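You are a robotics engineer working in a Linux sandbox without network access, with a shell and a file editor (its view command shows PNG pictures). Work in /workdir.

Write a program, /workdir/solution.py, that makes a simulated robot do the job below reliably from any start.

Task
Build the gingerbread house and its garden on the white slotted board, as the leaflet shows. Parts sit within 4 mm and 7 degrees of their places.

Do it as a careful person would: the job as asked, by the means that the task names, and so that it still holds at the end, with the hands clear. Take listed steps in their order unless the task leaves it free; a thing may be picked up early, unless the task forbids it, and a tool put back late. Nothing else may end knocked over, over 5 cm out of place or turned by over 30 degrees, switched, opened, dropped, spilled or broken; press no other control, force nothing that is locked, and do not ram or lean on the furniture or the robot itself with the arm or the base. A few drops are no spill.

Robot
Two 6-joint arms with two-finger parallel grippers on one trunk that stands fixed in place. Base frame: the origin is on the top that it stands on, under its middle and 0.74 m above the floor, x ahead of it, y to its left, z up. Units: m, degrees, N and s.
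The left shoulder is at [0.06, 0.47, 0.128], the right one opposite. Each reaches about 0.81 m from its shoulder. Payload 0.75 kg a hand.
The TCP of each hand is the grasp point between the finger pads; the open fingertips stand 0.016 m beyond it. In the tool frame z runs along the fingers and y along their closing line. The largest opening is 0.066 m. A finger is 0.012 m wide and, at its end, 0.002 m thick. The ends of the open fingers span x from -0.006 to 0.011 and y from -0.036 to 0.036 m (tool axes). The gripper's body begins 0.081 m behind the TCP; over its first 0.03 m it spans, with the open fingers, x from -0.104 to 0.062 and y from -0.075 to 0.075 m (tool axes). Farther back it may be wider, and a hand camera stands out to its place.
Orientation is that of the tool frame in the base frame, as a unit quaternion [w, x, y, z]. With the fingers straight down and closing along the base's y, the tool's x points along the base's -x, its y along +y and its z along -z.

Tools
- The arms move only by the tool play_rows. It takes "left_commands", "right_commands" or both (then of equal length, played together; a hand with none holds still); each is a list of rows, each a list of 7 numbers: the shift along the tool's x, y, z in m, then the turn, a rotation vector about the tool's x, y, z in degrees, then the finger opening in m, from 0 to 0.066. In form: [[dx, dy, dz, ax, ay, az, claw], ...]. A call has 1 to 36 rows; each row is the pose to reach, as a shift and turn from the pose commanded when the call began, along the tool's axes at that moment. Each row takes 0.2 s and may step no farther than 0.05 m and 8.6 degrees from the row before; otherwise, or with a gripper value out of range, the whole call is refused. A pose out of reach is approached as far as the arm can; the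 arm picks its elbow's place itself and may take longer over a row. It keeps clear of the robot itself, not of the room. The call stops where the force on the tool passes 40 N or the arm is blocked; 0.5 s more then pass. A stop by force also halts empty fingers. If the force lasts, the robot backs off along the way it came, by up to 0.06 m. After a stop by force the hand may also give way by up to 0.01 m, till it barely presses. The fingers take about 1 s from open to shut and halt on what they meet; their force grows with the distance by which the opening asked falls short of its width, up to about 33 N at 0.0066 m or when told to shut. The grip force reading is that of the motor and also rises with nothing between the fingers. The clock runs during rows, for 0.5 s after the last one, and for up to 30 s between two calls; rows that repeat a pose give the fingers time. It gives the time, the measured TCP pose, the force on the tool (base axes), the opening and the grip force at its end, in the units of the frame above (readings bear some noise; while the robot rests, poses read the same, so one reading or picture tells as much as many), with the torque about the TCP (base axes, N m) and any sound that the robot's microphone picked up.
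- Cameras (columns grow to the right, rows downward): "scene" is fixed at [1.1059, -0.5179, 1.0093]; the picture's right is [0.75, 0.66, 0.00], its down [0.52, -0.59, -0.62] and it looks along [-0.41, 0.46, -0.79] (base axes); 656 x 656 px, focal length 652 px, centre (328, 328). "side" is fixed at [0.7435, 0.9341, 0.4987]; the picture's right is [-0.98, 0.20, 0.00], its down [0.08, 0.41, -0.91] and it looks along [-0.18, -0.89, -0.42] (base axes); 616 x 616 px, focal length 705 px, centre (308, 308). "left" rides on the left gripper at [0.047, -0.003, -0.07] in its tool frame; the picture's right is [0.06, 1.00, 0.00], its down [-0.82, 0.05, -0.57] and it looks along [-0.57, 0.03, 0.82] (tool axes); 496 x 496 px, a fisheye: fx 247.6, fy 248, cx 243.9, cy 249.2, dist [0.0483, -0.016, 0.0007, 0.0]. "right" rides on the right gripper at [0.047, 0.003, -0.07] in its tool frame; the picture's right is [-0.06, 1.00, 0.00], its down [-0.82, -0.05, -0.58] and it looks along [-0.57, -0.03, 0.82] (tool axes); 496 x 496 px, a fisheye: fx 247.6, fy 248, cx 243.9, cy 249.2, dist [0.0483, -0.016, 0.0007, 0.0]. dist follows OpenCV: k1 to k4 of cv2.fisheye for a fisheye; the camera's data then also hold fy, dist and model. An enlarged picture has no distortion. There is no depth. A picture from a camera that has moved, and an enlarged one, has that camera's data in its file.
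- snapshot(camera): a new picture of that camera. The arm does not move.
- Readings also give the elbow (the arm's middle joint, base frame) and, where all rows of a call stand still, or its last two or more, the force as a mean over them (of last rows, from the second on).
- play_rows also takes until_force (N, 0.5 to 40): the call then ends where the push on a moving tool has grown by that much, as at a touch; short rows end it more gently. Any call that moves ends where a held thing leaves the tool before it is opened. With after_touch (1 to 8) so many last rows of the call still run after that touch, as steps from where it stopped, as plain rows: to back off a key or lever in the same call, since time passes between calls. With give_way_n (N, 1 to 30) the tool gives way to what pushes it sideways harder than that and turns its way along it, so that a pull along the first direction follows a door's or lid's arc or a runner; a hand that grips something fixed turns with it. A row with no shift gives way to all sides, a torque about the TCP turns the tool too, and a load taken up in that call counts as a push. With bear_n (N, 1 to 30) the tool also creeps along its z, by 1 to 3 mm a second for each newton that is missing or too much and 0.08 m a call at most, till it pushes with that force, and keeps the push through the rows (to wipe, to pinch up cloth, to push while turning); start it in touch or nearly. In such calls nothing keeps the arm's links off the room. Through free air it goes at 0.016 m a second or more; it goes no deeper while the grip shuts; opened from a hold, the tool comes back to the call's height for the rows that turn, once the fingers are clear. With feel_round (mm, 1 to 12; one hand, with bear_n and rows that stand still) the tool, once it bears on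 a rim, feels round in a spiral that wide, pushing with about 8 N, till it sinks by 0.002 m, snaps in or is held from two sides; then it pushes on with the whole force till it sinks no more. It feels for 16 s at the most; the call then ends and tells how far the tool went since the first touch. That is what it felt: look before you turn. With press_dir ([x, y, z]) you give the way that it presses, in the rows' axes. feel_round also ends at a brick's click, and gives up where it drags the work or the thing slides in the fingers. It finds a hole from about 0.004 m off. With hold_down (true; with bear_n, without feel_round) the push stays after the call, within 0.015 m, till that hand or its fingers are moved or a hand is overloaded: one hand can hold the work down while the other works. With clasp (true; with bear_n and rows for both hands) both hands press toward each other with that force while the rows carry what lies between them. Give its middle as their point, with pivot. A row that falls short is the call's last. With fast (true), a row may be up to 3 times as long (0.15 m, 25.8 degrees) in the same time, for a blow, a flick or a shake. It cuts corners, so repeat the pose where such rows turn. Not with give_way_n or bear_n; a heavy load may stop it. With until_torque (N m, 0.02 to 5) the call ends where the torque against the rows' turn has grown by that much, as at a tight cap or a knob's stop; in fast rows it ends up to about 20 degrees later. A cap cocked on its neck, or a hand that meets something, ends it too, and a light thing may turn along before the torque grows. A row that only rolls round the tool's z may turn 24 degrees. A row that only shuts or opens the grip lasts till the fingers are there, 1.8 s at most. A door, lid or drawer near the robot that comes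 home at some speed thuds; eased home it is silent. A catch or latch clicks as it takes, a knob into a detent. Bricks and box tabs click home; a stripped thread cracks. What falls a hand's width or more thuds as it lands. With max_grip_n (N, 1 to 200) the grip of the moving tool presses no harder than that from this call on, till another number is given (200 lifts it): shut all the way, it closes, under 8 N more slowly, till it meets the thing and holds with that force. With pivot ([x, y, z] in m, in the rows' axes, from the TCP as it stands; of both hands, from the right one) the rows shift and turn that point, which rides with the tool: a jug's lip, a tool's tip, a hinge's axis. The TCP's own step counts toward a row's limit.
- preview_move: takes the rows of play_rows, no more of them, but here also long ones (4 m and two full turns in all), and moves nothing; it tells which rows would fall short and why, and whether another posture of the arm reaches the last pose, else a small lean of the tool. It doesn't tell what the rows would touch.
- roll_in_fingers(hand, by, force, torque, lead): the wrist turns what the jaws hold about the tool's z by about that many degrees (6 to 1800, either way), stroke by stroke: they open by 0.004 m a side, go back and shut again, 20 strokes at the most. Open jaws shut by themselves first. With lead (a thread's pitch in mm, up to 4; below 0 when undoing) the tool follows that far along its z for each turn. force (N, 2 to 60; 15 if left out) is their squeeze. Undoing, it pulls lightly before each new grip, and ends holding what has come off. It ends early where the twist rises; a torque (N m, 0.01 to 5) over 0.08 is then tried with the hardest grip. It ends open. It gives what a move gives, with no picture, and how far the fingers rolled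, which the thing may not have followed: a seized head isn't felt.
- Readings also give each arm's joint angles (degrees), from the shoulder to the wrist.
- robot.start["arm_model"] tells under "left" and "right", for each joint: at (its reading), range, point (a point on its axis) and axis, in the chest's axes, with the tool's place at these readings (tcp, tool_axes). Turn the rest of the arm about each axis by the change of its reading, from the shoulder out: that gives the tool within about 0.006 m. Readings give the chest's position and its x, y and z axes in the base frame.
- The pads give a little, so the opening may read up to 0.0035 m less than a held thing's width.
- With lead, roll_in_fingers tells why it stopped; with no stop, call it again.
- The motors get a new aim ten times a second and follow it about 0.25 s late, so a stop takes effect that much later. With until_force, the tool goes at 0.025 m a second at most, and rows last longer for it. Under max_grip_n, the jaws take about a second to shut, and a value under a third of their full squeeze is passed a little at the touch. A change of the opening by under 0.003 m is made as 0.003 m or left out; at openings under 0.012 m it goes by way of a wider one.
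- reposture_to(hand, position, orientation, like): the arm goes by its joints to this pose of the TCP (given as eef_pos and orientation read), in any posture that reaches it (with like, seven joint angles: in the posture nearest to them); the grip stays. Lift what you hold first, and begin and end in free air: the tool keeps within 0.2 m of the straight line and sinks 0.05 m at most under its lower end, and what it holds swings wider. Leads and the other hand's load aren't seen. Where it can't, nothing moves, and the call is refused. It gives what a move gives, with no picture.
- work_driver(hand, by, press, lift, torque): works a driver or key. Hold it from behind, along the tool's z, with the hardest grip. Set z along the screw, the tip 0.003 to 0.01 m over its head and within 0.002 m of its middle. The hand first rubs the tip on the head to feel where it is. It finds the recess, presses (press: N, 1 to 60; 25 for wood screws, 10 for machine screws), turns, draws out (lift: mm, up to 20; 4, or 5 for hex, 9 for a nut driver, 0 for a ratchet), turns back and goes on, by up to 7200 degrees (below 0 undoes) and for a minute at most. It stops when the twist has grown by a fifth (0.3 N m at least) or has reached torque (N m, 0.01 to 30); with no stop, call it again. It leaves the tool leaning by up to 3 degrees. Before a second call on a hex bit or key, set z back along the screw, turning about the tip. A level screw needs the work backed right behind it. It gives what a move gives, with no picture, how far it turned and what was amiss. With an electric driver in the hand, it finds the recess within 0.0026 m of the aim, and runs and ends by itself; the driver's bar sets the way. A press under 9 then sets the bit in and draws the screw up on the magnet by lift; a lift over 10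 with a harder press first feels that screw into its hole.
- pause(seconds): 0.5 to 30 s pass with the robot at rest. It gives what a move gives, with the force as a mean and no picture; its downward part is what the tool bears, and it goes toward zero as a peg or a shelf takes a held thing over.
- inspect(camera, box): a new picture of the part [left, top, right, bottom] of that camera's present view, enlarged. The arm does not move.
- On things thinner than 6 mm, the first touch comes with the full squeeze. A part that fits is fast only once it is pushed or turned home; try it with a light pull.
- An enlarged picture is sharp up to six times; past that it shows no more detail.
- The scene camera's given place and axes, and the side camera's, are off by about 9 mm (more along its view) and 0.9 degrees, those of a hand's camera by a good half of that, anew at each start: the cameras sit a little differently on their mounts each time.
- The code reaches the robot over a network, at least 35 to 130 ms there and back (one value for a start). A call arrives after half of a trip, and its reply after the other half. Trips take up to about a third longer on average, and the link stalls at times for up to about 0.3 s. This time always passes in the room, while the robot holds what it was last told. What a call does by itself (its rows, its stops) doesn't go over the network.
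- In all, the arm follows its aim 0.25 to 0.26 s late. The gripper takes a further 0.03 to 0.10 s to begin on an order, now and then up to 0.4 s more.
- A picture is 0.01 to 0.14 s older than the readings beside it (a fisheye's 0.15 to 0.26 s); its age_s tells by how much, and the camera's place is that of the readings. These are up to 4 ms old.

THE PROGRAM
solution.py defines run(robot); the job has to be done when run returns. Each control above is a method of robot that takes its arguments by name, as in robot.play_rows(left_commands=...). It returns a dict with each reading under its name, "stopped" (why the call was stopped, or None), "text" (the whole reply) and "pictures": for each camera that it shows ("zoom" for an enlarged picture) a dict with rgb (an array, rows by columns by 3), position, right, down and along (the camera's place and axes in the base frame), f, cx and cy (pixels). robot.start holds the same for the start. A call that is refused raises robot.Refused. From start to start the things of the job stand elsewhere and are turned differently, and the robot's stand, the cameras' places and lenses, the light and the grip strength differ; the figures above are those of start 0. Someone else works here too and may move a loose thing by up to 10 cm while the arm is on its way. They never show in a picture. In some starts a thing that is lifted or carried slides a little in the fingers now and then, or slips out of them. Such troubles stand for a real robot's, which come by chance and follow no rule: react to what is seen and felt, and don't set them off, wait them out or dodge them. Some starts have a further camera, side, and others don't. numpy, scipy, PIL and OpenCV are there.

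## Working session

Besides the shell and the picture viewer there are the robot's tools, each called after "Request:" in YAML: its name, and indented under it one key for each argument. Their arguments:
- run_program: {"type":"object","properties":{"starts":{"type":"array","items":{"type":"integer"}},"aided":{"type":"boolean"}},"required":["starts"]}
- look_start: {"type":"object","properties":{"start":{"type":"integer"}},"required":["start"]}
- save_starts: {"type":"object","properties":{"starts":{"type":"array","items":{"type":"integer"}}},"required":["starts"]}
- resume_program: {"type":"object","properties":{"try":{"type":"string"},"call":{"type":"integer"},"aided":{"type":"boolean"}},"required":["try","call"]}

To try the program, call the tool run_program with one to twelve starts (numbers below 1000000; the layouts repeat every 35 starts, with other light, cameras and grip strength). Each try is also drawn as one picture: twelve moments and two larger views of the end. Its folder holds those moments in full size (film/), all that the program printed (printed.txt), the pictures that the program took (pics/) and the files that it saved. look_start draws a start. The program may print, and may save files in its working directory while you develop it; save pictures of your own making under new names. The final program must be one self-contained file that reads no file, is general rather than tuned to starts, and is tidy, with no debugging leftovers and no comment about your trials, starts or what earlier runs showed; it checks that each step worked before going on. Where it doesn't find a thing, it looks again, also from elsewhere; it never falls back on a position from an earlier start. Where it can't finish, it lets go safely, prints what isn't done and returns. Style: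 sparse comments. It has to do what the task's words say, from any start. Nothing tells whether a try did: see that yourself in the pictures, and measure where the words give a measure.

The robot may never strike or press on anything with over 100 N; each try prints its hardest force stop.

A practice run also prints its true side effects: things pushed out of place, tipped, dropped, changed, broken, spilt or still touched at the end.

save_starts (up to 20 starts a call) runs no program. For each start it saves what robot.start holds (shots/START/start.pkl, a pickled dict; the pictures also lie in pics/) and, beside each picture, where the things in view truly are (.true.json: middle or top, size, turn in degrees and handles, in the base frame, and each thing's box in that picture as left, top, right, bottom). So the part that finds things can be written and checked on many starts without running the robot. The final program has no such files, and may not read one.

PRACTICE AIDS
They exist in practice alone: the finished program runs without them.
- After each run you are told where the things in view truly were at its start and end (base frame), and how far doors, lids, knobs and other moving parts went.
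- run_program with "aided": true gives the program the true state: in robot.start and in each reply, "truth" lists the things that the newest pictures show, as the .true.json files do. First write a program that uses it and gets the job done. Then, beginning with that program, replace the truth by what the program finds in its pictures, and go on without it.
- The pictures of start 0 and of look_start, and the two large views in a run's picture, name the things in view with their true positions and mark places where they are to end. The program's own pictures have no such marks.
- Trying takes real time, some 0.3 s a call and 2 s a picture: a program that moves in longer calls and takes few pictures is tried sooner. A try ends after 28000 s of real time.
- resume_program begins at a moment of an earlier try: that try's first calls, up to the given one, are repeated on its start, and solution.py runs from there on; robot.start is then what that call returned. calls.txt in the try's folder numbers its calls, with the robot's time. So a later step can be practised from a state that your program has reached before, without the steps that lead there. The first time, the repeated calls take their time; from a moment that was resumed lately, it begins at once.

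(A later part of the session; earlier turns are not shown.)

Request:
run_program:
  starts: [254,255,256,257,293,259,260,261,262,263]

```text
start 254: the program ran to its end; ended at 1467 s after 780 calls; force stops 0; side effects: none; picture: runs/037_start254/film.png
truly, at the start (base frame, m): slotted house board middle [0.53, 0.04, 0.01], turned 90.0 degrees; gingerbread wall middle [0.483, -0.354, 0.041], turned 91.0 degrees; gingerbread wall middle [0.421, -0.178, 0.041], turned 91.0 degrees; gingerbread gable middle [0.481, -0.211, 0.056], turned 91.0 degrees; gingerbread gable middle [0.422, -0.321, 0.056], turned 91.0 degrees; chocolate door biscuit middle [0.541, -0.377, 0.034], turned 91.0 degrees; gingerbread roof middle [0.642, -0.305, 0.026], turned -3.0 degrees; gingerbread roof middle [0.652, -0.172, 0.026], turned -34.0 degrees; gingerbread ridge middle [0.539, -0.2, 0.026], turned 91.0 degrees; gingerbread chimney middle [0.366, -0.397, 0.012], turned 94.0 degrees; notched tree biscuit middle [0.44, 0.275, 0.047], turned 90.0 degrees; pointed tree biscuit middle [0.44, 0.385, 0.047], turned 90.0 degrees; gingerbread man middle [0.548, 0.33, 0.038], turned 90.0 degrees; snowman biscuit middle [0.548, 0.41, 0.037], turned 90.0 degrees; gingerbread fence middle [0.602, 0.248, 0.027], turned 90.0 degrees; gingerbread fence middle [0.602, 0.33, 0.027], turned 90.0 degrees
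truly, at the end (base frame, m): slotted house board middle [0.532, 0.044, 0.01], turned 91.0 degrees; gingerbread wall middle [0.498, -0.016, 0.042], turned -179.0 degrees; gingerbread wall middle [0.496, 0.062, 0.042], turned -179.0 degrees; gingerbread gable middle [0.452, 0.022, 0.057], turned 91.0 degrees; gingerbread gable middle [0.542, 0.024, 0.057], turned 91.0 degrees; chocolate door biscuit middle [0.554, 0.024, 0.035], turned -89.0 degrees; gingerbread roof middle [0.497, 0.061, 0.102], turned 1.0 degrees; gingerbread roof middle [0.499, -0.014, 0.102], turned -179.0 degrees; gingerbread ridge middle [0.498, 0.023, 0.113], turned -179.0 degrees; gingerbread chimney middle [0.498, 0.023, 0.138], turned 1.0 degrees; notched tree biscuit middle [0.475, 0.137, 0.048], turned 91.0 degrees; pointed tree biscuit middle [0.475, 0.137, 0.062], turned 1.0 degrees; gingerbread man middle [0.563, 0.096, 0.039], turned 91.0 degrees; snowman biscuit middle [0.552, 0.15, 0.038], turned 91.0 degrees; gingerbread fence middle [0.616, 0.08, 0.028], turned 91.0 degrees; gingerbread fence middle [0.614, 0.143, 0.028], turned 91.0 degrees
The house and its garden are built.

start 255: the program ran to its end; ended at 1323 s after 701 calls; force stops 0; side effects: none; picture: runs/037_start255/film.png
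truly, at the start (base frame, m): slotted house board middle [0.5, 0.021, 0.01], turned 10.0 degrees; gingerbread wall middle [0.482, -0.355, 0.041], turned 86.0 degrees; gingerbread wall middle [0.434, -0.176, 0.041], turned 86.0 degrees; gingerbread gable middle [0.491, -0.213, 0.056], turned 86.0 degrees; gingerbread gable middle [0.424, -0.318, 0.056], turned 86.0 degrees; chocolate door biscuit middle [0.538, -0.383, 0.034], turned 86.0 degrees; gingerbread roof middle [0.653, -0.352, 0.026], turned 63.0 degrees; gingerbread roof middle [0.645, -0.17, 0.026], turned -175.0 degrees; gingerbread ridge middle [0.55, -0.206, 0.026], turned 86.0 degrees; gingerbread chimney middle [0.57, -0.302, 0.031], turned -171.0 degrees; notched tree biscuit middle [0.455, 0.267, 0.047], turned 100.0 degrees; pointed tree biscuit middle [0.436, 0.375, 0.047], turned 100.0 degrees; gingerbread man middle [0.552, 0.34, 0.038], turned 100.0 degrees; snowman biscuit middle [0.538, 0.419, 0.037], turned 100.0 degrees; gingerbread fence middle [0.619, 0.269, 0.027], turned 100.0 degrees; gingerbread fence middle [0.605, 0.349, 0.027], turned 100.0 degrees
truly, at the end (base frame, m): slotted house board middle [0.498, 0.019, 0.01], turned 4.0 degrees; gingerbread wall middle [0.436, 0.05, 0.042], turned 94.0 degrees; gingerbread wall middle [0.514, 0.056, 0.042], turned -85.0 degrees; gingerbread gable middle [0.472, 0.098, 0.057], turned 4.0 degrees; gingerbread gable middle [0.479, 0.008, 0.057], turned -176.0 degrees; chocolate door biscuit middle [0.48, -0.004, 0.035], turned -176.0 degrees; gingerbread roof middle [0.438, 0.051, 0.102], turned 94.0 degrees; gingerbread roof middle [0.513, 0.055, 0.102], turned -86.0 degrees; gingerbread ridge middle [0.475, 0.053, 0.113], turned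 -86.0 degrees; gingerbread chimney middle [0.476, 0.053, 0.138], turned -85.0 degrees; notched tree biscuit middle [0.589, 0.081, 0.048], turned 4.0 degrees; pointed tree biscuit middle [0.589, 0.081, 0.062], turned 94.0 degrees; gingerbread man middle [0.552, -0.009, 0.039], turned 4.0 degrees; snowman biscuit middle [0.605, 0.005, 0.038], turned 4.0 degrees; gingerbread fence middle [0.413, -0.071, 0.028], turned 4.0 degrees; gingerbread fence middle [0.538, -0.062, 0.028], turned -176.0 degrees
The house and its garden are built.

start 256: the program ran to its end; ended at 1271 s after 674 calls; force stops 0; side effects: none; picture: runs/037_start256/film.png
truly, at the start (base frame, m): slotted house board middle [0.531, 0.002, 0.01], turned 91.0 degrees; gingerbread wall middle [0.445, -0.403, 0.041], turned 91.0 degrees; gingerbread wall middle [0.383, -0.228, 0.041], turned 91.0 degrees; gingerbread gable middle [0.443, -0.26, 0.056], turned 91.0 degrees; gingerbread gable middle [0.384, -0.371, 0.056], turned 91.0 degrees; chocolate door biscuit middle [0.503, -0.427, 0.034], turned 91.0 degrees; gingerbread roof middle [0.612, -0.411, 0.026], turned 113.0 degrees; gingerbread roof middle [0.601, -0.237, 0.026], turned -122.0 degrees; gingerbread ridge middle [0.501, -0.25, 0.026], turned 91.0 degrees; gingerbread chimney middle [0.508, -0.379, 0.031], turned 120.0 degrees; notched tree biscuit middle [0.378, 0.266, 0.047], turned 90.0 degrees; pointed tree biscuit middle [0.377, 0.376, 0.047], turned 90.0 degrees; gingerbread man middle [0.485, 0.322, 0.038], turned 90.0 degrees; snowman biscuit middle [0.485, 0.402, 0.037], turned 90.0 degrees; gingerbread fence middle [0.54, 0.24, 0.027], turned 90.0 degrees; gingerbread fence middle [0.539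, 0.322, 0.027], turned 90.0 degrees
truly, at the end (base frame, m): slotted house board middle [0.521, -0.001, 0.01], turned 87.0 degrees; gingerbread wall middle [0.483, -0.058, 0.042], turned 177.0 degrees; gingerbread wall middle [0.487, 0.02, 0.042], turned 177.0 degrees; gingerbread gable middle [0.44, -0.017, 0.057], turned 87.0 degrees; gingerbread gable middle [0.53, -0.021, 0.057], turned 87.0 degrees; chocolate door biscuit middle [0.542, -0.022, 0.035], turned -93.0 degrees; gingerbread roof middle [0.489, 0.018, 0.102], turned 177.0 degrees; gingerbread roof middle [0.484, -0.057, 0.102], turned -3.0 degrees; gingerbread ridge middle [0.486, -0.02, 0.113], turned 178.0 degrees; gingerbread chimney middle [0.486, -0.02, 0.138], turned -2.0 degrees; notched tree biscuit middle [0.471, 0.096, 0.048], turned 88.0 degrees; pointed tree biscuit middle [0.471, 0.097, 0.062], turned -2.0 degrees; gingerbread man middle [0.556, 0.049, 0.039], turned 87.0 degrees; snowman biscuit middle [0.548, 0.104, 0.038], turned 87.0 degrees; gingerbread fence middle [0.601, -0.095, 0.028], turned 87.0 degrees; gingerbread fence middle [0.607, 0.03, 0.028], turned 87.0 degrees
The house and its garden are built.

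start 257: the program ran to its end; ended at 1338 s after 703 calls; force stops 0; side effects: none; picture: runs/037_start257/film.png
truly, at the start (base frame, m): slotted house board middle [0.511, 0.044, 0.01], turned 87.0 degrees; gingerbread wall middle [0.517, -0.374, 0.041], turned 99.0 degrees; gingerbread wall middle [0.43, -0.209, 0.041], turned 99.0 degrees; gingerbread gable middle [0.494, -0.232, 0.056], turned 99.0 degrees; gingerbread gable middle [0.453, -0.351, 0.056], turned 99.0 degrees; chocolate door biscuit middle [0.578, -0.388, 0.034], turned 99.0 degrees; gingerbread roof middle [0.65, -0.397, 0.026], turned 92.0 degrees; gingerbread roof middle [0.624, -0.208, 0.026], turned 78.0 degrees; gingerbread ridge middle [0.55, -0.213, 0.026], turned 99.0 degrees; gingerbread chimney middle [0.568, -0.324, 0.031], turned 99.0 degrees; notched tree biscuit middle [0.44, 0.275, 0.047], turned 90.0 degrees; pointed tree biscuit middle [0.44, 0.385, 0.047], turned 90.0 degrees; gingerbread man middle [0.548, 0.33, 0.038], turned 90.0 degrees; snowman biscuit middle [0.548, 0.41, 0.037], turned 90.0 degrees; gingerbread fence middle [0.602, 0.248, 0.027], turned 90.0 degrees; gingerbread fence middle [0.602, 0.33, 0.027], turned 90.0 degrees
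truly, at the end (base frame, m): slotted house board middle [0.502, 0.044, 0.01], turned 89.0 degrees; gingerbread wall middle [0.466, -0.014, 0.042], turned 179.0 degrees; gingerbread wall middle [0.467, 0.064, 0.042], turned 179.0 degrees; gingerbread gable middle [0.422, 0.026, 0.057], turned 89.0 degrees; gingerbread gable middle [0.512, 0.024, 0.057], turned 89.0 degrees; chocolate door biscuit middle [0.524, 0.024, 0.035], turned 89.0 degrees; gingerbread roof middle [0.466, -0.012, 0.102], turned -1.0 degrees; gingerbread roof middle [0.469, 0.063, 0.102], turned 179.0 degrees; gingerbread ridge middle [0.467, 0.026, 0.113], turned 179.0 degrees; gingerbread chimney middle [0.467, 0.026, 0.138], turned 179.0 degrees; notched tree biscuit middle [0.449, 0.14, 0.048], turned 89.0 degrees; pointed tree biscuit middle [0.449, 0.14, 0.062], turned -1.0 degrees; gingerbread man middle [0.536, 0.095, 0.039], turned 89.0 degrees; snowman biscuit middle [0.526, 0.15, 0.038], turned 89.0 degrees; gingerbread fence middle [0.584, -0.047, 0.028], turned 89.0 degrees; gingerbread fence middle [0.587, 0.078, 0.028], turned 89.0 degrees
The house and its garden are built.

start 293: the program ran to its end; ended at 1231 s after 649 calls; force stops 0; side effects: none; picture: runs/037_start293/film.png
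truly, at the start (base frame, m): slotted house board middle [0.454, -0.016, 0.01], turned -176.0 degrees; gingerbread wall middle [0.406, -0.41, 0.041], turned 85.0 degrees; gingerbread wall middle [0.362, -0.23, 0.041], turned 85.0 degrees; gingerbread gable middle [0.419, -0.268, 0.056], turned 85.0 degrees; gingerbread gable middle [0.35, -0.372, 0.056], turned 85.0 degrees; chocolate door biscuit middle [0.462, -0.439, 0.034], turned 85.0 degrees; gingerbread roof middle [0.588, -0.421, 0.025], turned -5.0 degrees; gingerbread roof middle [0.552, -0.26, 0.026], turned 85.0 degrees; gingerbread ridge middle [0.477, -0.263, 0.026], turned 85.0 degrees; gingerbread chimney middle [0.466, -0.399, 0.031], turned -15.0 degrees; notched tree biscuit middle [0.386, 0.249, 0.047], turned 89.0 degrees; pointed tree biscuit middle [0.387, 0.359, 0.047], turned 89.0 degrees; gingerbread man middle [0.494, 0.302, 0.038], turned 89.0 degrees; snowman biscuit middle [0.495, 0.382, 0.037], turned 89.0 degrees; gingerbread fence middle [0.547, 0.22, 0.027], turned 89.0 degrees; gingerbread fence middle [0.546, 0.302, 0.027], turned 89.0 degrees
truly, at the end (base frame, m): slotted house board middle [0.453, -0.016, 0.01], turned 179.0 degrees; gingerbread wall middle [0.511, -0.052, 0.042], turned 89.0 degrees; gingerbread wall middle [0.433, -0.05, 0.042], turned 89.0 degrees; gingerbread gable middle [0.471, -0.096, 0.057], turned 179.0 degrees; gingerbread gable middle [0.473, -0.006, 0.057], turned 179.0 degrees; chocolate door biscuit middle [0.473, 0.007, 0.035], turned -2.0 degrees; gingerbread roof middle [0.51, -0.051, 0.102], turned 89.0 degrees; gingerbread roof middle [0.435, -0.051, 0.102], turned 89.0 degrees; gingerbread ridge middle [0.473, -0.051, 0.113], turned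 89.0 degrees; gingerbread chimney middle [0.473, -0.05, 0.138], turned 88.0 degrees; notched tree biscuit middle [0.357, -0.068, 0.048], turned 179.0 degrees; pointed tree biscuit middle [0.356, -0.069, 0.062], turned 89.0 degrees; gingerbread man middle [0.402, 0.018, 0.039], turned 179.0 degrees; snowman biscuit middle [0.347, 0.009, 0.038], turned -1.0 degrees; gingerbread fence middle [0.545, 0.066, 0.028], turned -1.0 degrees; gingerbread fence middle [0.42, 0.069, 0.028], turned 179.0 degrees
The house and its garden are built.

start 259: the program ran to its end; ended at 1018 s after 500 calls; force stops 0; side effects: none; picture: runs/037_start259/film.png
truly, at the start (base frame, m): slotted house board middle [0.512, 0.039, 0.01], turned -92.0 degrees; gingerbread wall middle [0.458, -0.359, 0.041], turned 94.0 degrees; gingerbread wall middle [0.385, -0.188, 0.041], turned 94.0 degrees; gingerbread gable middle [0.447, -0.216, 0.056], turned 94.0 degrees; gingerbread gable middle [0.395, -0.33, 0.056], turned 94.0 degrees; chocolate door biscuit middle [0.517, -0.378, 0.034], turned 94.0 degrees; gingerbread roof middle [0.608, -0.407, 0.025], turned 76.0 degrees; gingerbread roof middle [0.604, -0.205, 0.026], turned 154.0 degrees; gingerbread ridge middle [0.504, -0.202, 0.026], turned 94.0 degrees; gingerbread chimney middle [0.513, -0.314, 0.031], turned 94.0 degrees; notched tree biscuit middle [0.397, 0.312, 0.047], turned 79.0 degrees; pointed tree biscuit middle [0.419, 0.42, 0.047], turned 79.0 degrees; gingerbread man middle [0.514, 0.344, 0.038], turned 79.0 degrees; snowman biscuit middle [0.53, 0.423, 0.037], turned 79.0 degrees; gingerbread fence middle [0.551, 0.253, 0.027], turned 79.0 degrees; gingerbread fence middle [0.567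, 0.334, 0.027], turned 79.0 degrees
truly, at the end (base frame, m): slotted house board middle [0.441, -0.119, 0.01], turned -91.0 degrees; gingerbread wall middle [0.477, -0.061, 0.042], turned -1.0 degrees; gingerbread wall middle [0.476, -0.139, 0.042], turned 179.0 degrees; gingerbread gable middle [0.522, -0.101, 0.057], turned 89.0 degrees; gingerbread gable middle [0.431, -0.099, 0.057], turned 89.0 degrees; chocolate door biscuit middle [0.419, -0.099, 0.035], turned -91.0 degrees; gingerbread roof middle [0.477, -0.137, 0.102], turned 179.0 degrees; gingerbread roof middle [0.478, -0.062, 0.102], turned 179.0 degrees; gingerbread ridge middle [0.574, -0.259, 0.016], turned -157.0 degrees; gingerbread chimney middle [0.589, -0.362, 0.026], turned 14.0 degrees; notched tree biscuit middle [0.392, 0.454, 0.047], turned 84.0 degrees; pointed tree biscuit middle [0.403, 0.563, 0.047], turned 84.0 degrees; gingerbread man middle [0.505, 0.498, 0.038], turned 84.0 degrees; snowman biscuit middle [0.513, 0.577, 0.037], turned 84.0 degrees; gingerbread fence middle [0.55, 0.411, 0.027], turned 84.0 degrees; gingerbread fence middle [0.558, 0.492, 0.027], turned 84.0 degrees
  File "solution.py", line 2256, in persist
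    troubled(self, action, trouble)  #D
    ~~~~~~~~^^^^^^^^^^^^^^^^^^^^^^^
  File "solution.py", line 2612, in troubled
    raise Abort()
<run_path>.Abort

start 260: the program ran to its end; ended at 1443 s after 729 calls; force stops 0; side effects: none; picture: runs/037_start260/film.png
truly, at the start (base frame, m): slotted house board middle [0.519, 0.002, 0.01], turned -168.0 degrees; gingerbread wall middle [0.485, -0.409, 0.041], turned 94.0 degrees; gingerbread wall middle [0.412, -0.239, 0.041], turned 94.0 degrees; gingerbread gable middle [0.474, -0.267, 0.056], turned 94.0 degrees; gingerbread gable middle [0.423, -0.381, 0.056], turned 94.0 degrees; chocolate door biscuit middle [0.545, -0.429, 0.034], turned 94.0 degrees; gingerbread roof middle [0.616, -0.385, 0.026], turned 94.0 degrees; gingerbread roof middle [0.621, -0.246, 0.026], turned -140.0 degrees; gingerbread ridge middle [0.531, -0.252, 0.026], turned 94.0 degrees; gingerbread chimney middle [0.35, -0.415, 0.012], turned -158.0 degrees; notched tree biscuit middle [0.44, 0.225, 0.047], turned 90.0 degrees; pointed tree biscuit middle [0.44, 0.335, 0.047], turned 90.0 degrees; gingerbread man middle [0.548, 0.28, 0.038], turned 90.0 degrees; snowman biscuit middle [0.548, 0.36, 0.037], turned 90.0 degrees; gingerbread fence middle [0.602, 0.198, 0.027], turned 90.0 degrees; gingerbread fence middle [0.602, 0.28, 0.027], turned 90.0 degrees
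truly, at the end (base frame, m): slotted house board middle [0.514, 0.0, 0.01], turned -178.0 degrees; gingerbread wall middle [0.575, -0.033, 0.042], turned 92.0 degrees; gingerbread wall middle [0.497, -0.036, 0.042], turned 92.0 degrees; gingerbread gable middle [0.538, -0.08, 0.057], turned 2.0 degrees; gingerbread gable middle [0.534, 0.01, 0.057], turned -178.0 degrees; chocolate door biscuit middle [0.534, 0.023, 0.035], turned 2.0 degrees; gingerbread roof middle [0.499, -0.036, 0.102], turned 92.0 degrees; gingerbread roof middle [0.574, -0.032, 0.102], turned -88.0 degrees; gingerbread ridge middle [0.536, -0.035, 0.113], turned 92.0 degrees; gingerbread chimney middle [0.537, -0.035, 0.138], turned 92.0 degrees; notched tree biscuit middle [0.422, -0.059, 0.048], turned -178.0 degrees; pointed tree biscuit middle [0.422, -0.059, 0.062], turned 92.0 degrees; gingerbread man middle [0.461, 0.029, 0.039], turned -177.0 degrees; snowman biscuit middle [0.408, 0.017, 0.038], turned 2.0 degrees; gingerbread fence middle [0.601, 0.088, 0.028], turned 3.0 degrees; gingerbread fence middle [0.476, 0.082, 0.028], turned -178.0 degrees
The house and its garden are built.

start 261: the program ran to its end; ended at 1694 s after 903 calls; force stops 0; side effects: none; picture: runs/037_start261/film.png
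truly, at the start (base frame, m): slotted house board middle [0.539, 0.049, 0.01], turned 87.0 degrees; gingerbread wall middle [0.499, -0.359, 0.041], turned 92.0 degrees; gingerbread wall middle [0.434, -0.185, 0.041], turned 92.0 degrees; gingerbread gable middle [0.495, -0.216, 0.056], turned 92.0 degrees; gingerbread gable middle [0.438, -0.328, 0.056], turned 92.0 degrees; chocolate door biscuit middle [0.558, -0.381, 0.034], turned 92.0 degrees; gingerbread roof middle [0.65, -0.365, 0.026], turned 71.0 degrees; gingerbread roof middle [0.653, -0.157, 0.026], turned 3.0 degrees; gingerbread ridge middle [0.552, -0.204, 0.026], turned 92.0 degrees; gingerbread chimney middle [0.464, -0.222, 0.031], turned 91.0 degrees; notched tree biscuit middle [0.44, 0.275, 0.047], turned 90.0 degrees; pointed tree biscuit middle [0.44, 0.385, 0.047], turned 90.0 degrees; gingerbread man middle [0.548, 0.33, 0.038], turned 90.0 degrees; snowman biscuit middle [0.548, 0.41, 0.037], turned 90.0 degrees; gingerbread fence middle [0.602, 0.248, 0.027], turned 90.0 degrees; gingerbread fence middle [0.602, 0.33, 0.027], turned 90.0 degrees
truly, at the end (base frame, m): slotted house board middle [0.535, 0.051, 0.01], turned 90.0 degrees; gingerbread wall middle [0.5, -0.008, 0.042], turned -180.0 degrees; gingerbread wall middle [0.503, 0.068, 0.049], turned 43.0 degrees; gingerbread gable middle [0.545, 0.032, 0.057], turned 90.0 degrees; gingerbread gable middle [0.454, 0.031, 0.057], turned 90.0 degrees; chocolate door biscuit middle [0.557, 0.032, 0.035], turned -90.0 degrees; gingerbread roof middle [0.5, -0.006, 0.102], turned -180.0 degrees; gingerbread roof middle [0.499, 0.071, 0.104], turned 2.0 degrees; gingerbread ridge middle [0.5, 0.032, 0.113], turned -180.0 degrees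; gingerbread chimney middle [0.501, 0.033, 0.138], turned -180.0 degrees; notched tree biscuit middle [0.479, 0.146, 0.048], turned 90.0 degrees; pointed tree biscuit middle [0.48, 0.147, 0.062], turned -1.0 degrees; gingerbread man middle [0.567, 0.104, 0.039], turned 90.0 degrees; snowman biscuit middle [0.556, 0.158, 0.038], turned 91.0 degrees; gingerbread fence middle [0.619, 0.087, 0.028], turned 90.0 degrees; gingerbread fence middle [0.618, 0.15, 0.028], turned 90.0 degrees
The house and its garden are built.

start 262: the program ran to its end; ended at 567 s after 305 calls; force stops 0; side effects: none; picture: runs/037_start262/film.png
truly, at the start (base frame, m): slotted house board middle [0.53, 0.04, 0.01], turned 90.0 degrees; gingerbread wall middle [0.48, -0.353, 0.041], turned 90.0 degrees; gingerbread wall middle [0.42, -0.177, 0.041], turned 90.0 degrees; gingerbread gable middle [0.48, -0.21, 0.056], turned 90.0 degrees; gingerbread gable middle [0.42, -0.32, 0.056], turned 90.0 degrees; chocolate door biscuit middle [0.538, -0.377, 0.034], turned 90.0 degrees; gingerbread roof middle [0.631, -0.419, 0.023], turned -86.0 degrees; gingerbread roof middle [0.601, -0.187, 0.026], turned -80.0 degrees; gingerbread ridge middle [0.538, -0.2, 0.026], turned 90.0 degrees; gingerbread chimney middle [0.521, -0.419, 0.017], turned 0.0 degrees; notched tree biscuit middle [0.44, 0.275, 0.047], turned 90.0 degrees; pointed tree biscuit middle [0.44, 0.385, 0.047], turned 90.0 degrees; gingerbread man middle [0.548, 0.33, 0.038], turned 90.0 degrees; snowman biscuit middle [0.548, 0.41, 0.037], turned 90.0 degrees; gingerbread fence middle [0.602, 0.248, 0.027], turned 90.0 degrees; gingerbread fence middle [0.602, 0.33, 0.027], turned 90.0 degrees
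truly, at the end (base frame, m): slotted house board middle [0.435, -0.188, 0.01], turned 88.0 degrees; gingerbread wall middle [0.398, -0.245, 0.042], turned 178.0 degrees; gingerbread wall middle [0.401, -0.167, 0.042], turned 178.0 degrees; gingerbread gable middle [0.354, -0.205, 0.057], turned 88.0 degrees; gingerbread gable middle [0.444, -0.208, 0.057], turned 88.0 degrees; chocolate door biscuit middle [0.507, -0.615, 0.034], turned 92.0 degrees; gingerbread roof middle [0.578, -0.566, 0.026], turned -57.0 degrees; gingerbread roof middle [0.562, -0.421, 0.026], turned -77.0 degrees; gingerbread ridge middle [0.5, -0.438, 0.026], turned 92.0 degrees; gingerbread chimney middle [0.508, -0.58, 0.031], turned 2.0 degrees; notched tree biscuit middle [0.399, 0.439, 0.047], turned 90.0 degrees; pointed tree biscuit middle [0.4, 0.549, 0.047], turned 89.0 degrees; gingerbread man middle [0.508, 0.493, 0.038], turned 89.0 degrees; snowman biscuit middle [0.509, 0.573, 0.037], turned 89.0 degrees; gingerbread fence middle [0.561, 0.41, 0.027], turned 89.0 degrees; gingerbread fence middle [0.562, 0.492, 0.027], turned 89.0 degrees
  File "solution.py", line 2256, in persist
    troubled(self, action, trouble)  #D
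    ~~~~~~~~^^^^^^^^^^^^^^^^^^^^^^^
  File "solution.py", line 2612, in troubled
    raise Abort()
<run_path>.Abort

start 263: the program ran to its end; ended at 1479 s after 785 calls; force stops 0; side effects: none; picture: runs/037_start263/film.png
truly, at the start (base frame, m): slotted house board middle [0.488, -0.001, 0.01], turned 94.0 degrees; gingerbread wall middle [0.43, -0.403, 0.041], turned 90.0 degrees; gingerbread wall middle [0.37, -0.227, 0.041], turned 90.0 degrees; gingerbread gable middle [0.43, -0.26, 0.056], turned 90.0 degrees; gingerbread gable middle [0.37, -0.37, 0.056], turned 90.0 degrees; chocolate door biscuit middle [0.488, -0.427, 0.034], turned 90.0 degrees; gingerbread roof middle [0.573, -0.414, 0.026], turned -49.0 degrees; gingerbread roof middle [0.616, -0.221, 0.023], turned -85.0 degrees; gingerbread ridge middle [0.488, -0.25, 0.026], turned 90.0 degrees; gingerbread chimney middle [0.302, -0.422, 0.012], turned 175.0 degrees; notched tree biscuit middle [0.39, 0.225, 0.047], turned 90.0 degrees; pointed tree biscuit middle [0.39, 0.335, 0.047], turned 90.0 degrees; gingerbread man middle [0.498, 0.28, 0.038], turned 90.0 degrees; snowman biscuit middle [0.498, 0.36, 0.037], turned 90.0 degrees; gingerbread fence middle [0.552, 0.198, 0.027], turned 90.0 degrees; gingerbread fence middle [0.552, 0.28, 0.027], turned 90.0 degrees
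truly, at the end (base frame, m): slotted house board middle [0.482, 0.0, 0.01], turned 88.0 degrees; gingerbread wall middle [0.445, -0.058, 0.042], turned 178.0 degrees; gingerbread wall middle [0.448, 0.02, 0.042], turned 179.0 degrees; gingerbread gable middle [0.401, -0.018, 0.057], turned 88.0 degrees; gingerbread gable middle [0.492, -0.02, 0.057], turned 88.0 degrees; chocolate door biscuit middle [0.504, -0.02, 0.035], turned -92.0 degrees; gingerbread roof middle [0.449, 0.019, 0.102], turned -2.0 degrees; gingerbread roof middle [0.446, -0.056, 0.102], turned 178.0 degrees; gingerbread ridge middle [0.447, -0.019, 0.113], turned 178.0 degrees; gingerbread chimney middle [0.448, -0.02, 0.138], turned 178.0 degrees; notched tree biscuit middle [0.43, 0.097, 0.048], turned 88.0 degrees; pointed tree biscuit middle [0.431, 0.097, 0.062], turned -1.0 degrees; gingerbread man middle [0.516, 0.05, 0.039], turned 88.0 degrees; snowman biscuit middle [0.507, 0.105, 0.038], turned 88.0 degrees; gingerbread fence middle [0.567, 0.032, 0.028], turned 88.0 degrees; gingerbread fence middle [0.569, 0.095, 0.028], turned 88.0 degrees
The house and its garden are built.
```

```bash
cd /workdir; for s in 254 255 256 257 293 259 260 261 262 263; do echo "== $s"; W=190 ./lg.sh 037_start$s 'TROUBLE|UNBUILT' ; done; cat lg.sh; cat show.py
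```

```text
== 254
== 255
== 256
== 257
== 293
== 259
1140 TROUBLE step Interrupted('the roof is not in its place') call 298 at ['step']
2046 UNBUILT ridge 209.86 84.54
2046 UNBUILT chimney 306.64 92.74
2053 TROUBLE step Interrupted('the ridge cannot be brought to its place') call 480 at ['step', 'fetch']
2066 TROUBLE step Interrupted('the ridge cannot be brought to its place') call 484 at ['step', 'fetch']
2076 TROUBLE step Interrupted('the ridge cannot be brought to its place') call 488 at ['step', 'fetch']
2083 TROUBLE step Interrupted('the ridge cannot be brought to its place') call 492 at ['step', 'fetch']
2089 TROUBLE step Interrupted('the ridge cannot be brought to its place') call 496 at ['step', 'fetch']
2096 TROUBLE step Interrupted('the ridge cannot be brought to its place') call 500 at ['step', 'fetch']
== 260
 258 TROUBLE slide Missing(<<run_path>.Body object at 0x7fbb16bcd050>) blue lollipop call 41 at ['slide', 'stow', 'set_aside', 'pick']
== 261
 660 TROUBLE step Interrupted('stopped in row 23 (right hand): the held thing left the tool; the commanded pose is now the measured one') call 170 at ['step', 'fit_in', 'slot_in', 'hover', '
 997 TROUBLE step Awkward('the wall does not go in') call 245 at ['step', 'fit_in']
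1447 TROUBLE step Interrupted('the roof is not in its place') call 374 at ['step']
== 262
 258 TROUBLE slide Interrupted('stopped in row 20 (left hand): the held thing left the tool; the commanded pose is now the measured one') call 38 at ['slide', 'stow', 'set_aside', 'lay', 'ho
1084 TROUBLE step Interrupted('the door cannot be brought to its place') call 284 at ['step', 'fetch']
1100 TROUBLE step Interrupted('the door cannot be brought to its place') call 289 at ['step', 'fetch']
1112 TROUBLE step Interrupted('the door cannot be brought to its place') call 293 at ['step', 'fetch']
1124 TROUBLE step Interrupted('the door cannot be brought to its place') call 297 at ['step', 'fetch']
1135 TROUBLE step Interrupted('the door cannot be brought to its place') call 301 at ['step', 'fetch']
1146 TROUBLE step Interrupted('the door cannot be brought to its place') call 305 at ['step', 'fetch']
== 263
1316 TROUBLE step Interrupted('the roof is not in its place') call 327 at ['step']
1551 TROUBLE step Awkward('the chimney sits badly in the hand') call 393 at ['step', 'fit_in', 'destination']
#!/bin/bash
# lg.sh RUN [regex] [from] [to]
awk -v a=${3:-0} -v b=${4:-999999} '$1+0>=a && $1+0<=b' /workdir/runs/$1/log.txt | grep -v -E '^ *[0-9]+ #' | grep -E "${2:-.}" | sed -E 's/ +/ /g; s/\[ /[/g; s/ \]/]/g; s/\. / /g; s/\.\]/]/g' | cut -c1-${W:-190}
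# show.py RUN size N[:view] ... : overlays of recorded fits
from dev import *
ims=[]; size=int(sys.argv[2])
for a in sys.argv[3:]:
    raw=a.endswith('r'); a=a.rstrip('r'); run=sys.argv[1]
    if '/' in a: run,a=a.split('/')
    V,B,A,d=rec(run,int(a.split(':')[0]))
    for v in (V if ':' not in a else [V[int(a.split(':')[1])]]):
        im=draw(v,[] if raw else B+[],B+(A if not v.shade else []),sp=5); cv2.putText(im,a,(8,40),0,1.3,(0,255,255),3); ims.append(im)
mont(ims,min(len(ims),1980//size),'v/a.png',size)
```

```bash
cd /workdir && cat src/g_hands.py
```

```text
# ---------------------------------------------------------------- picking and placing

# How far a part sinks into its place from the first touch.
SUNK = {'roof': 6, 'ridge': 26, 'chimney': 13, 'pointed tree': 70}


class Hands(World):
    """Picks things up and fits them."""

    def plan(self, arm, part, goals, extra=0., care=1.):
        """The best way to one of these goals: its cost, the tool's pose on the part, the width gripped, and the goal."""
        tools, widths, costs = grasps(part.kind)
        turns, here = symmetries(part.kind), Stance(arm, part.kind, part.T[None], self.things)
        there = Stance(arm, part.kind, goals, self.others(part), SUNK.get(part.kind, 14) + 25, np.isfinite(here.cost.min(1)))
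        there.cost += np.repeat(np.broadcast_to(extra, len(goals)), len(turns))
        cost, g, i, j = choose(care * costs + self.whim(len(costs)), here, there)
        return cost, turns[i] @ tools[g], widths[g], there.poses[j] @ inv(turns[i])

    def resting_places(self, arm, part):
        """Poses in which the part would lie still on the table, clear of everything and of the ways of the bases."""
        others = self.others(part) + self.lanes
        grid = np.array([(x, y * arm.side, 10) for x in range(230, 601, 10) for y in range(0, 521, 10)], float)
        free = np.min([b.distance(grid) for b in others], 0)
        merit = np.minimum(free, 65) - .4 * np.maximum(np.abs(norm((grid - arm.base[:3, 3])[:, :2], axis=1) - 390) - 120, 0)
        merit -= .02 * norm(grid - part.centre, axis=1)
        if part.kind in LOLLIPOPS:
            attitudes = [turn(1, rad(80.3))]
        else:
            attitudes = rests(part.kind)[:3 if part.kind == 'chimney' else 1]
        poses = []
        for _ in range(4):
            spot = grid[merit.argmax()]
            merit[norm(grid - spot, axis=1) < 60] = -np.inf
            for R, yaw in itertools.product(attitudes, range(0, 360, 30)):
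                T = at(*spot[:2], 0, yaw) @ R @ shift(*-part.shape.centre)
                poses.append(shift(z=-apply(T, part.shape.corners)[:, 2].min()) @ T)
        poses = np.array(poses)
        return poses[clearance(part.shape, poses, others, 20, table=False) > 16]

    def detour(self, arm, part, goals=None):
        """Plans to put the part down where it can be taken anew, and adds the cost of going on to the goals from there."""
        others, costs, best = self.others(part), grasps(part.kind)[2], (np.inf,)
        stations = [(self.table, self.resting_places(arm, part), .3, 0)] if part.kind not in TAB else []
        if goals is not None:
            onward = costs + Stance(arm, part.kind, goals, others).by_grasp()
            stations += [(rack, np.array(self.seats(rack, part.kind)), 1, 3) for rack in self.named(*RACK_SEATS)]
        for base, seats, care, toll in stations:
            if len(seats):
                again = Stance(arm, part.kind, base.T @ seats, others, wanted=costs < 6)
                rest = 25 + again.by_pose(costs, len(seats))
                if goals is not None:
                    rest = np.minimum(rest, again.by_pose(onward, len(seats)))
                best = min(best, (*self.plan(arm, part, base.T @ seats, rest + toll, care), base), key=lambda b: b[0])
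        return best

    def set_aside(self, arm, part, plan):
        log('ASIDE', part.kind, plan[0], *plan[1:] and (plan[4].kind, apply(plan[3], part.shape.centre), 'tilt', np.degrees(np.arccos(-plan[1][2, 2])), apply(plan[1], PAD)))  #D
        if plan[0] == np.inf:
            raise Interrupted('the %s cannot be set aside' % part.kind)
        _, tool, width, pose, base = plan
        self.pick(arm, part, tool, width)
        (self.lay if base is self.table else self.fit_in)(arm, base, (inv(base.T) @ pose)[None])

    def fetch(self, arm, part, base, seats):
        """Takes the part so that it can go to one of these seats on the base, after putting it down elsewhere if need be."""
        for toll in (1, 4, 9, np.inf):
            if arm.held is part:
                return
            cost, tool, width, _ = self.plan(arm, part, base.T @ seats)
            detour = self.detour(arm, part, base.T @ seats) if cost > 6 + toll else (np.inf,)
            log('FETCH', part.kind, cost, detour[0], apply(tool, PAD), 'tilt', np.degrees(np.arccos(-tool[2, 2])))  #D
            if detour[0] + toll < cost:
                self.set_aside(arm, part, detour)
            elif cost < np.inf:
                return self.pick(arm, part, tool, width)
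            else:
                break
        raise Interrupted('the %s cannot be brought to its place' % part.kind)

    def destination(self, arm, base, seats):
        """The seat, with the part turned one way or another, that suits best as the part sits in the hand."""
        part = arm.held
        seats = (seats[:, None] @ symmetries(part.kind)).reshape(-1, 4, 4)
        T = base.T @ seats @ inv(part.rel)
        q = arm.joints(np.stack([T, T @ shift(z=-18), T @ shift(z=-45), shift(z=SUNK.get(part.kind, 14) + 25) @ T], 1))
        cost = strain(q, rad(3)).max(1) + 20 * (np.ptp(q[..., 5], axis=1) > 3) + .4 * norm(q[:, 0] - arm.q, axis=1)
        best = np.argsort(cost)[:min(30, np.isfinite(cost).sum())]
        if len(best):
            free = room(arm, q[best, :3].reshape(-1, 6), self.others(part), gape(arm.width), 9).reshape(-1, 3).min(1)
            cost = cost[best] + np.where(free < (.5 if part.kind in SUNK else -2.5), np.inf, ((9 - free) / 3.5) ** 2)
            if cost.min() < np.inf:
                return seats[best[cost.argmin()]]
        raise Awkward('the %s sits badly in the hand' % part.kind)

    def pick(self, arm, part, tool, width):
        back = max(0, tool[:3, 2] @ tool[:3, 3] - (part.shape.corners @ tool[:3, 2]).min()) + 30
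        back = next(b for b in (back, .7 * back, 25) if b == 25 or np.isfinite(strain(arm.joints(part.T @ tool @ shift(z=-b - 20)))))
        self.travel(arm, arm.joints(part.T @ tool @ shift(z=-back - 20)), gape(width))
        arm.move(part.T @ tool @ shift(z=-back))
        self.loosen(part)
        expected, near, loose = part.T, [self.glance(arm)], part.kind not in TAB
        fit = self.verify(near + [self.zoom(part.centre, 170)] if loose else near, part)
        if not fit.sound or fit.share(part, views=near) < max(.55 * loose - .08 * self.setbacks, .3):
            raise Missing(part)
        far, turned = apart(expected @ tool, part.T @ tool)
        if (far > 12 or turned > rad(12)) and room(arm, arm.joints(part.T @ tool)[None], self.things, gape(width), 3)[0] < 0:
            raise Interrupted('the %s has moved' % part.kind)
        for _ in range(3):
            arm.move(part.T @ tool @ shift(z=-14), part.T @ tool)
            if norm(apply(arm.tool.T, PAD) - apply(part.T @ tool, PAD)) < 2.2:
                break
            log('  again', tw(inv(part.T @ tool) @ arm.tool.T))  #D
        arm.grip(0)
        log('  gripped', arm.width, arm.reply[arm.name + '_grasp_force'], tw(inv(part.T @ tool) @ arm.tool.T))  #D
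        if not width - 4 - bool(part.shape.ball) < arm.width < width + 4:
            arm.grip(gape(width))
            arm.move(arm.tool.T @ shift(z=-back))
            raise Missing(part)
        error = to_twist(shift(*-PAD) @ inv(arm.tool.T) @ part.T @ tool @ shift(*PAD))
        part.parent, part.rel = arm.tool, about(PAD, from_twist(error * [1, 0, 1, 0, 1, 0])) @ inv(tool)
        arm.held, part.cov = part, np.zeros((6, 6))
        arm.carry(shift(z=36) @ part.T)

    def measure(self, arm):
        """Finds how the held part sits in the hand."""
        part = arm.held
        part.doubt(*(1.5, .2, 1.5, 3, 5, 3) if part.shape.ball else (2, .2, 2.5, .7, 3, .7), frame=arm.tool.T @ shift(*PAD))
        fit = self.verify([self.glance(arm), self.zoom(part.centre, 170)], part)
        if not fit.sound:
            raise Interrupted('the pictures do not show what is expected')
        if part.kind == 'chimney':
            self.tell_sides(part, fit.views)
        return fit

    def display(self, arm):
        """Lifts and turns the held part so that the fixed camera sees it well."""
        part, choices = arm.held, [(0, raised(arm, arm.q, 70))]
        poses = [shift(z=z) @ about(part.centre, turn(2, rad(a))) @ arm.tool.T for z in (70, 110) for a in range(-90, 91, 30)]
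        for q in arm.joints(np.array(poses)):
            if np.isfinite(strain(q)) and room(arm, q[None], self.others(part), arm.width, 12, part)[0] > 10:
                arm.tool.T = arm.poses(q)[2]
                facing = abs(part.T[:3, 1] @ unit(self.scene.T[:3, 3] - part.centre)) if part.kind in TAB else 1
                shown = len(self.whole.edges(part, self.things + arm.fingers + arm.palm, .5))
                choices.append((shown * (min(facing, .4) + .2) / (4 + strain(q) + norm(q - arm.q)), q))
        arm.locate(arm.q)
        self.travel(arm, max(choices, key=lambda c: c[0])[1])

    def hover(self, arm, pose, exact=True):
        """Brings the held part to a pose and measures how it sits in the hand; tells if that is as expected."""
        def approach():
            above = arm.joints(shift(z=22) @ pose() @ inv(part.rel))
            if apart(part.T, pose())[0] > 45 or apart(part.T, pose())[1] > rad(25):
                self.travel(arm, above if np.isfinite(strain(above)) else raised(arm, arm.joints(pose() @ inv(part.rel)), 22))
            arm.carry(pose())

        def as_expected():
            far, turned = apart(expected, part.rel)
            return far < 7 and turned < rad(9) if exact else far < 12 and turned < rad(25)

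        part, expected = arm.held, arm.held.rel
        approach()
        fit = self.measure(arm)
        confirmed = fit.seen(part, views=fit.views[1:]) > 40 and fit.share(part, views=fit.views[1:]) > .4
        if fit.share(part) > .3 and (confirmed or apart(expected, part.rel)[0] < 3.5 or not exact):
            return as_expected()
        log('  display', apart(expected, part.rel)[0], fit.seen(part, views=fit.views[1:]), fit.share(part, views=fit.views[1:]))  #D
        part.rel = expected
        self.display(arm)
        if self.measure(arm).share(part) < .3:
            raise Awkward('the %s is not to be made out in the hand' % part.kind)
        if not as_expected():
            return False
        approach()
        return self.verify([self.glance(arm)]).sound

    def release(self, arm, parent, seat=None):
        """Lets go, backs off, and looks how the part has come to rest."""
        part = arm.held
        arm.relax()
        part.attach(parent)
        arm.held = None
        arm.grip(gape(arm.width))
        arm.move(arm.tool.T @ shift(z=-18), arm.tool.T @ shift(z=-45))
        if seat is None:
            part.doubt(2, 2, 2, 2, 2, 2)
        else:
            part.rel, part.cov = seat, spread(.5, .5, 1.5, 0, 0, 0)
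            self.loosen(part)
        fit = self.observe([self.glance(arm), self.zoom(part.centre, 200)], part)
        if fit.sound and fit.seen(part) > 20 and fit.share(part) < .25:
            raise Missing(part)

    def lay(self, arm, base, seats):
        """Sets the held part down on the table or on top of a base."""
        def pose(height):
            return shift(z=height) @ base.T @ seat

        part = arm.held
        for _ in range(4):
            try:
                seat = self.destination(arm, base, seats)
            except Awkward:
                base, seats = self.table, self.resting_places(arm, part)
                seat = self.destination(arm, base, seats)
            if self.hover(arm, lambda: pose(14), exact=False):
                break
        else:
            raise Awkward('the %s does not stay still in the hand' % part.kind)
        arm.carry(pose(3), pace=5)
        arm.carry(pose(-2), pace=3, touching=True)
        self.release(arm, None)
        self.lodge(part)

    def slot_in(self, arm, base, seat, attempt):
        """Lowers one corner of the tab, slides it across until it drops into the slot, then brings the rest in."""
        part, half, depth = arm.held, TAB[arm.held.kind], base.shape.high[2] - seat[2, 3]
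        lean, wide = min(rad(9), 3.5 / half), min(attempt, 2)

        def pose(inset, aside, height, k=1.):
            corner = shift(end * (half - inset), side * aside, depth + height)
            return base.T @ seat @ corner @ turn(1, end * lean * k) @ shift(-end * half)

        def corner():
            return apply(inv(base.T @ seat) @ part.T, (end * half, 0, 0)) - (end * half, 0, depth)

        ways, outward = [], np.sign(((base.T @ seat)[:3, 3] - arm.base[:3, 3]) @ (base.T @ seat)[:3, :3])
        for end, side in itertools.product((1, -1), repeat=2):
            q = arm.joints(np.array([pose(3, 10, 14), pose(3, 5, -5), pose(3, -5, -5)]) @ inv(part.rel))
            free = room(arm, q[:1], self.others(part), arm.width, 8, part)[0]
            cost = strain(q).max() + ((8 - free) / 3) ** 2 - .2 * end * outward[0] + .1 * side * outward[1]
            ways.append((cost, end, side))
        ways = [way for way in sorted(ways) if way[0] <= min(ways)[0] + 4]
        _, end, side = ways[attempt % len(ways)]
        if not self.hover(arm, lambda: pose(3, 10, 14)):
            return False
        arm.carry(pose(3 + wide, 2.5 + wide, 7), pose(3 + wide, 2.5 + wide, 2.5), pace=5)
        log('  above', corner(), end, side)  #D
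        sweep = [pose(3 + wide, 2.5 + wide, -4), pose(3 + wide, -4 - wide, -5)] + [pose(3, 5 + wide, -7)] * (attempt > 0)
        arm.carry(*sweep, pose(3, 0, -7.5), pose(-3, 0, -10), pace=1.6, touching=True)
        log('  swept', corner(), arm.reply[arm.name + '_wrist_force'])  #D
        aside = corner()[1] * side
        if -6.5 < corner()[2] < -2.7:
            arm.carry(pose(-4.5, aside, -8, .35), pose(2, aside, -9.5, .2), pose(-2, aside, -11, .15), pace=2, touching=True)
            log('  rocked', corner(), arm.reply[arm.name + '_wrist_force'])  #D
        if corner()[2] < -5:
            arm.carry(pose(-2, aside, -depth, 0), pose(0, aside, -depth - 7, 0), pace=4, touching=True)
            log('  pressed', corner(), arm.reply[arm.name + '_wrist_force'])  #D
            if corner()[2] < 3.5 - depth:
                return True
        arm.relax()
        arm.carry(shift(z=12 - corner()[2]) @ part.T)
        return False

    def sink_in(self, arm, base, seat, attempt):
        """Lowers the part straight into a place whose chamfers guide it, trying a little aside if it catches."""
        part = arm.held
        sunk = SUNK.get(part.kind, BOARD_TOP - FLOOR) if base.kind == 'board' else 17

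        def pose(height, x=0., y=0.):
            return base.T @ seat @ shift(x, y, height)

        def place():
            return (inv(base.T @ seat) @ part.T)[:3, 3]

        def wiggle(caught, depth):
            if part.kind == 'ridge':
                # A gable may lean outward, and has to be fetched with the notch.
                height = min(caught, 2) - 4
                for end in (1, -1, 1):
                    arm.carry(pose(height, 4.5 * end), pace=2.5, touching=True, force=3 * end * pose(0)[:3, 0])
                    log('  fetched', place(), arm.reply[arm.name + '_wrist_force'])  #D
            else:
                height, (wide, deep) = caught - 3, (4.5, 2) if part.kind == 'chimney' else (3, 3)
                ring = [pose(height, wide * np.cos(a), deep * np.sin(a)) for a in np.arange(0, 9, .785)]
                arm.carry(pose(height), *ring, pace=2.5, touching=True)
            arm.carry(pose(height), pose(depth), pace=2.5, touching=True)

        def press():
            while True:
                x, y, z = place()
                depth = z - 15 if z > 13 else -4
                arm.carry(pose(depth, x / 2, y / 2), pace=5, touching=True)
                log('  pressed', depth, place(), arm.reply[arm.name + '_wrist_force'])  #D
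                caught = place()[2]
                # The ridge can swing in the fingers, so its depth does not tell whether it has caught.
                free = depth + 8 if z > 13 else -np.inf if part.kind == 'ridge' else .3
                if free < caught < min(sunk - 5, 12):
                    wiggle(caught, depth)
                    log('  wiggled', place(), arm.reply[arm.name + '_wrist_force'])  #D
                if z <= 13 or place()[2] > depth + 8:
                    return place()[2] < min(1.5 + .7 * attempt, 4)

        if not self.hover(arm, lambda: pose(sunk + (20 if part.shape.ball else 12))):
            return False
        for tap, aside in enumerate((0, .9, 1.3), 3 * attempt):
            aim = aside * np.array([np.cos(2.4 * tap), np.sin(2.4 * tap)])
            for _ in range(3):
                arm.carry(pose(sunk + 8, *aim), pose(sunk + 3, *aim), pace=4)
                log('  above', aim, place(), tw(inv(base.T @ seat) @ part.T)[3:])  #D
                if norm(place()[:2] - aim) < 1.2:
                    break
            arm.carry(pose(sunk - 6, *aim), pace=2.5, touching=True)
            log('  touched', place(), arm.reply[arm.name + '_wrist_force'])  #D
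            if place()[2] < sunk - 3.5:
                if press():
                    return True
                break
        arm.relax()
        arm.carry(shift(z=sunk + 10 - place()[2]) @ part.T)
        return False

    def roof_on(self, arm, base, seat, attempt):
        """Lays the roof on the gables a little too high, and slides it down to their lugs."""
        part, uphill, along, touch = arm.held, np.sign(seat[2, 1]), 0., 0.

        def pose(up, height):
            return base.T @ seat @ shift(along, uphill * up, touch + height)

        if not self.hover(arm, lambda: pose(5, 20)):
            return False
        for _ in range(3):
            arm.carry(pose(3.5, 9), pose(3.5, 4), pace=5)
            log('  above', tw(inv(base.T @ seat) @ part.T), uphill)  #D
            arm.carry(pose(3.5, -1.5), pose(-1.5, -2), pace=2, touching=True)
            log('  laid', tw(inv(base.T @ seat) @ part.T), arm.reply[arm.name + '_wrist_force'])  #D
            off = (inv(base.T @ seat) @ part.T)[:3, 3]
            if abs(off[0]) < 1.3 + .2 * attempt and norm(off) < 4.5:
                return True
            if 1 < off[2] - touch and off[2] < 3.5:
                touch = off[2]
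            else:
                along -= .6 * off[0]
            arm.carry(part.T @ shift(0, uphill * 3, 6), pace=5)
        return False

    def fit_in(self, arm, base, seats):
        """Puts the held part into one of these seats and lets go."""
        part = arm.held
        slotted = part.kind in TAB and (part.kind not in SUNK or base.kind != 'board')
        way = self.slot_in if slotted else self.roof_on if part.kind == 'roof' else self.sink_in
        for attempt in range(6):
            seat = self.destination(arm, base, seats)
            if way(arm, base, seat, attempt):
                self.release(arm, base, None if part.kind == 'roof' else seat)
                log('RESULT', part.kind, tw(inv(seat) @ part.rel), attempt)  #D
                return
        raise Awkward('the %s does not go in' % part.kind)
```

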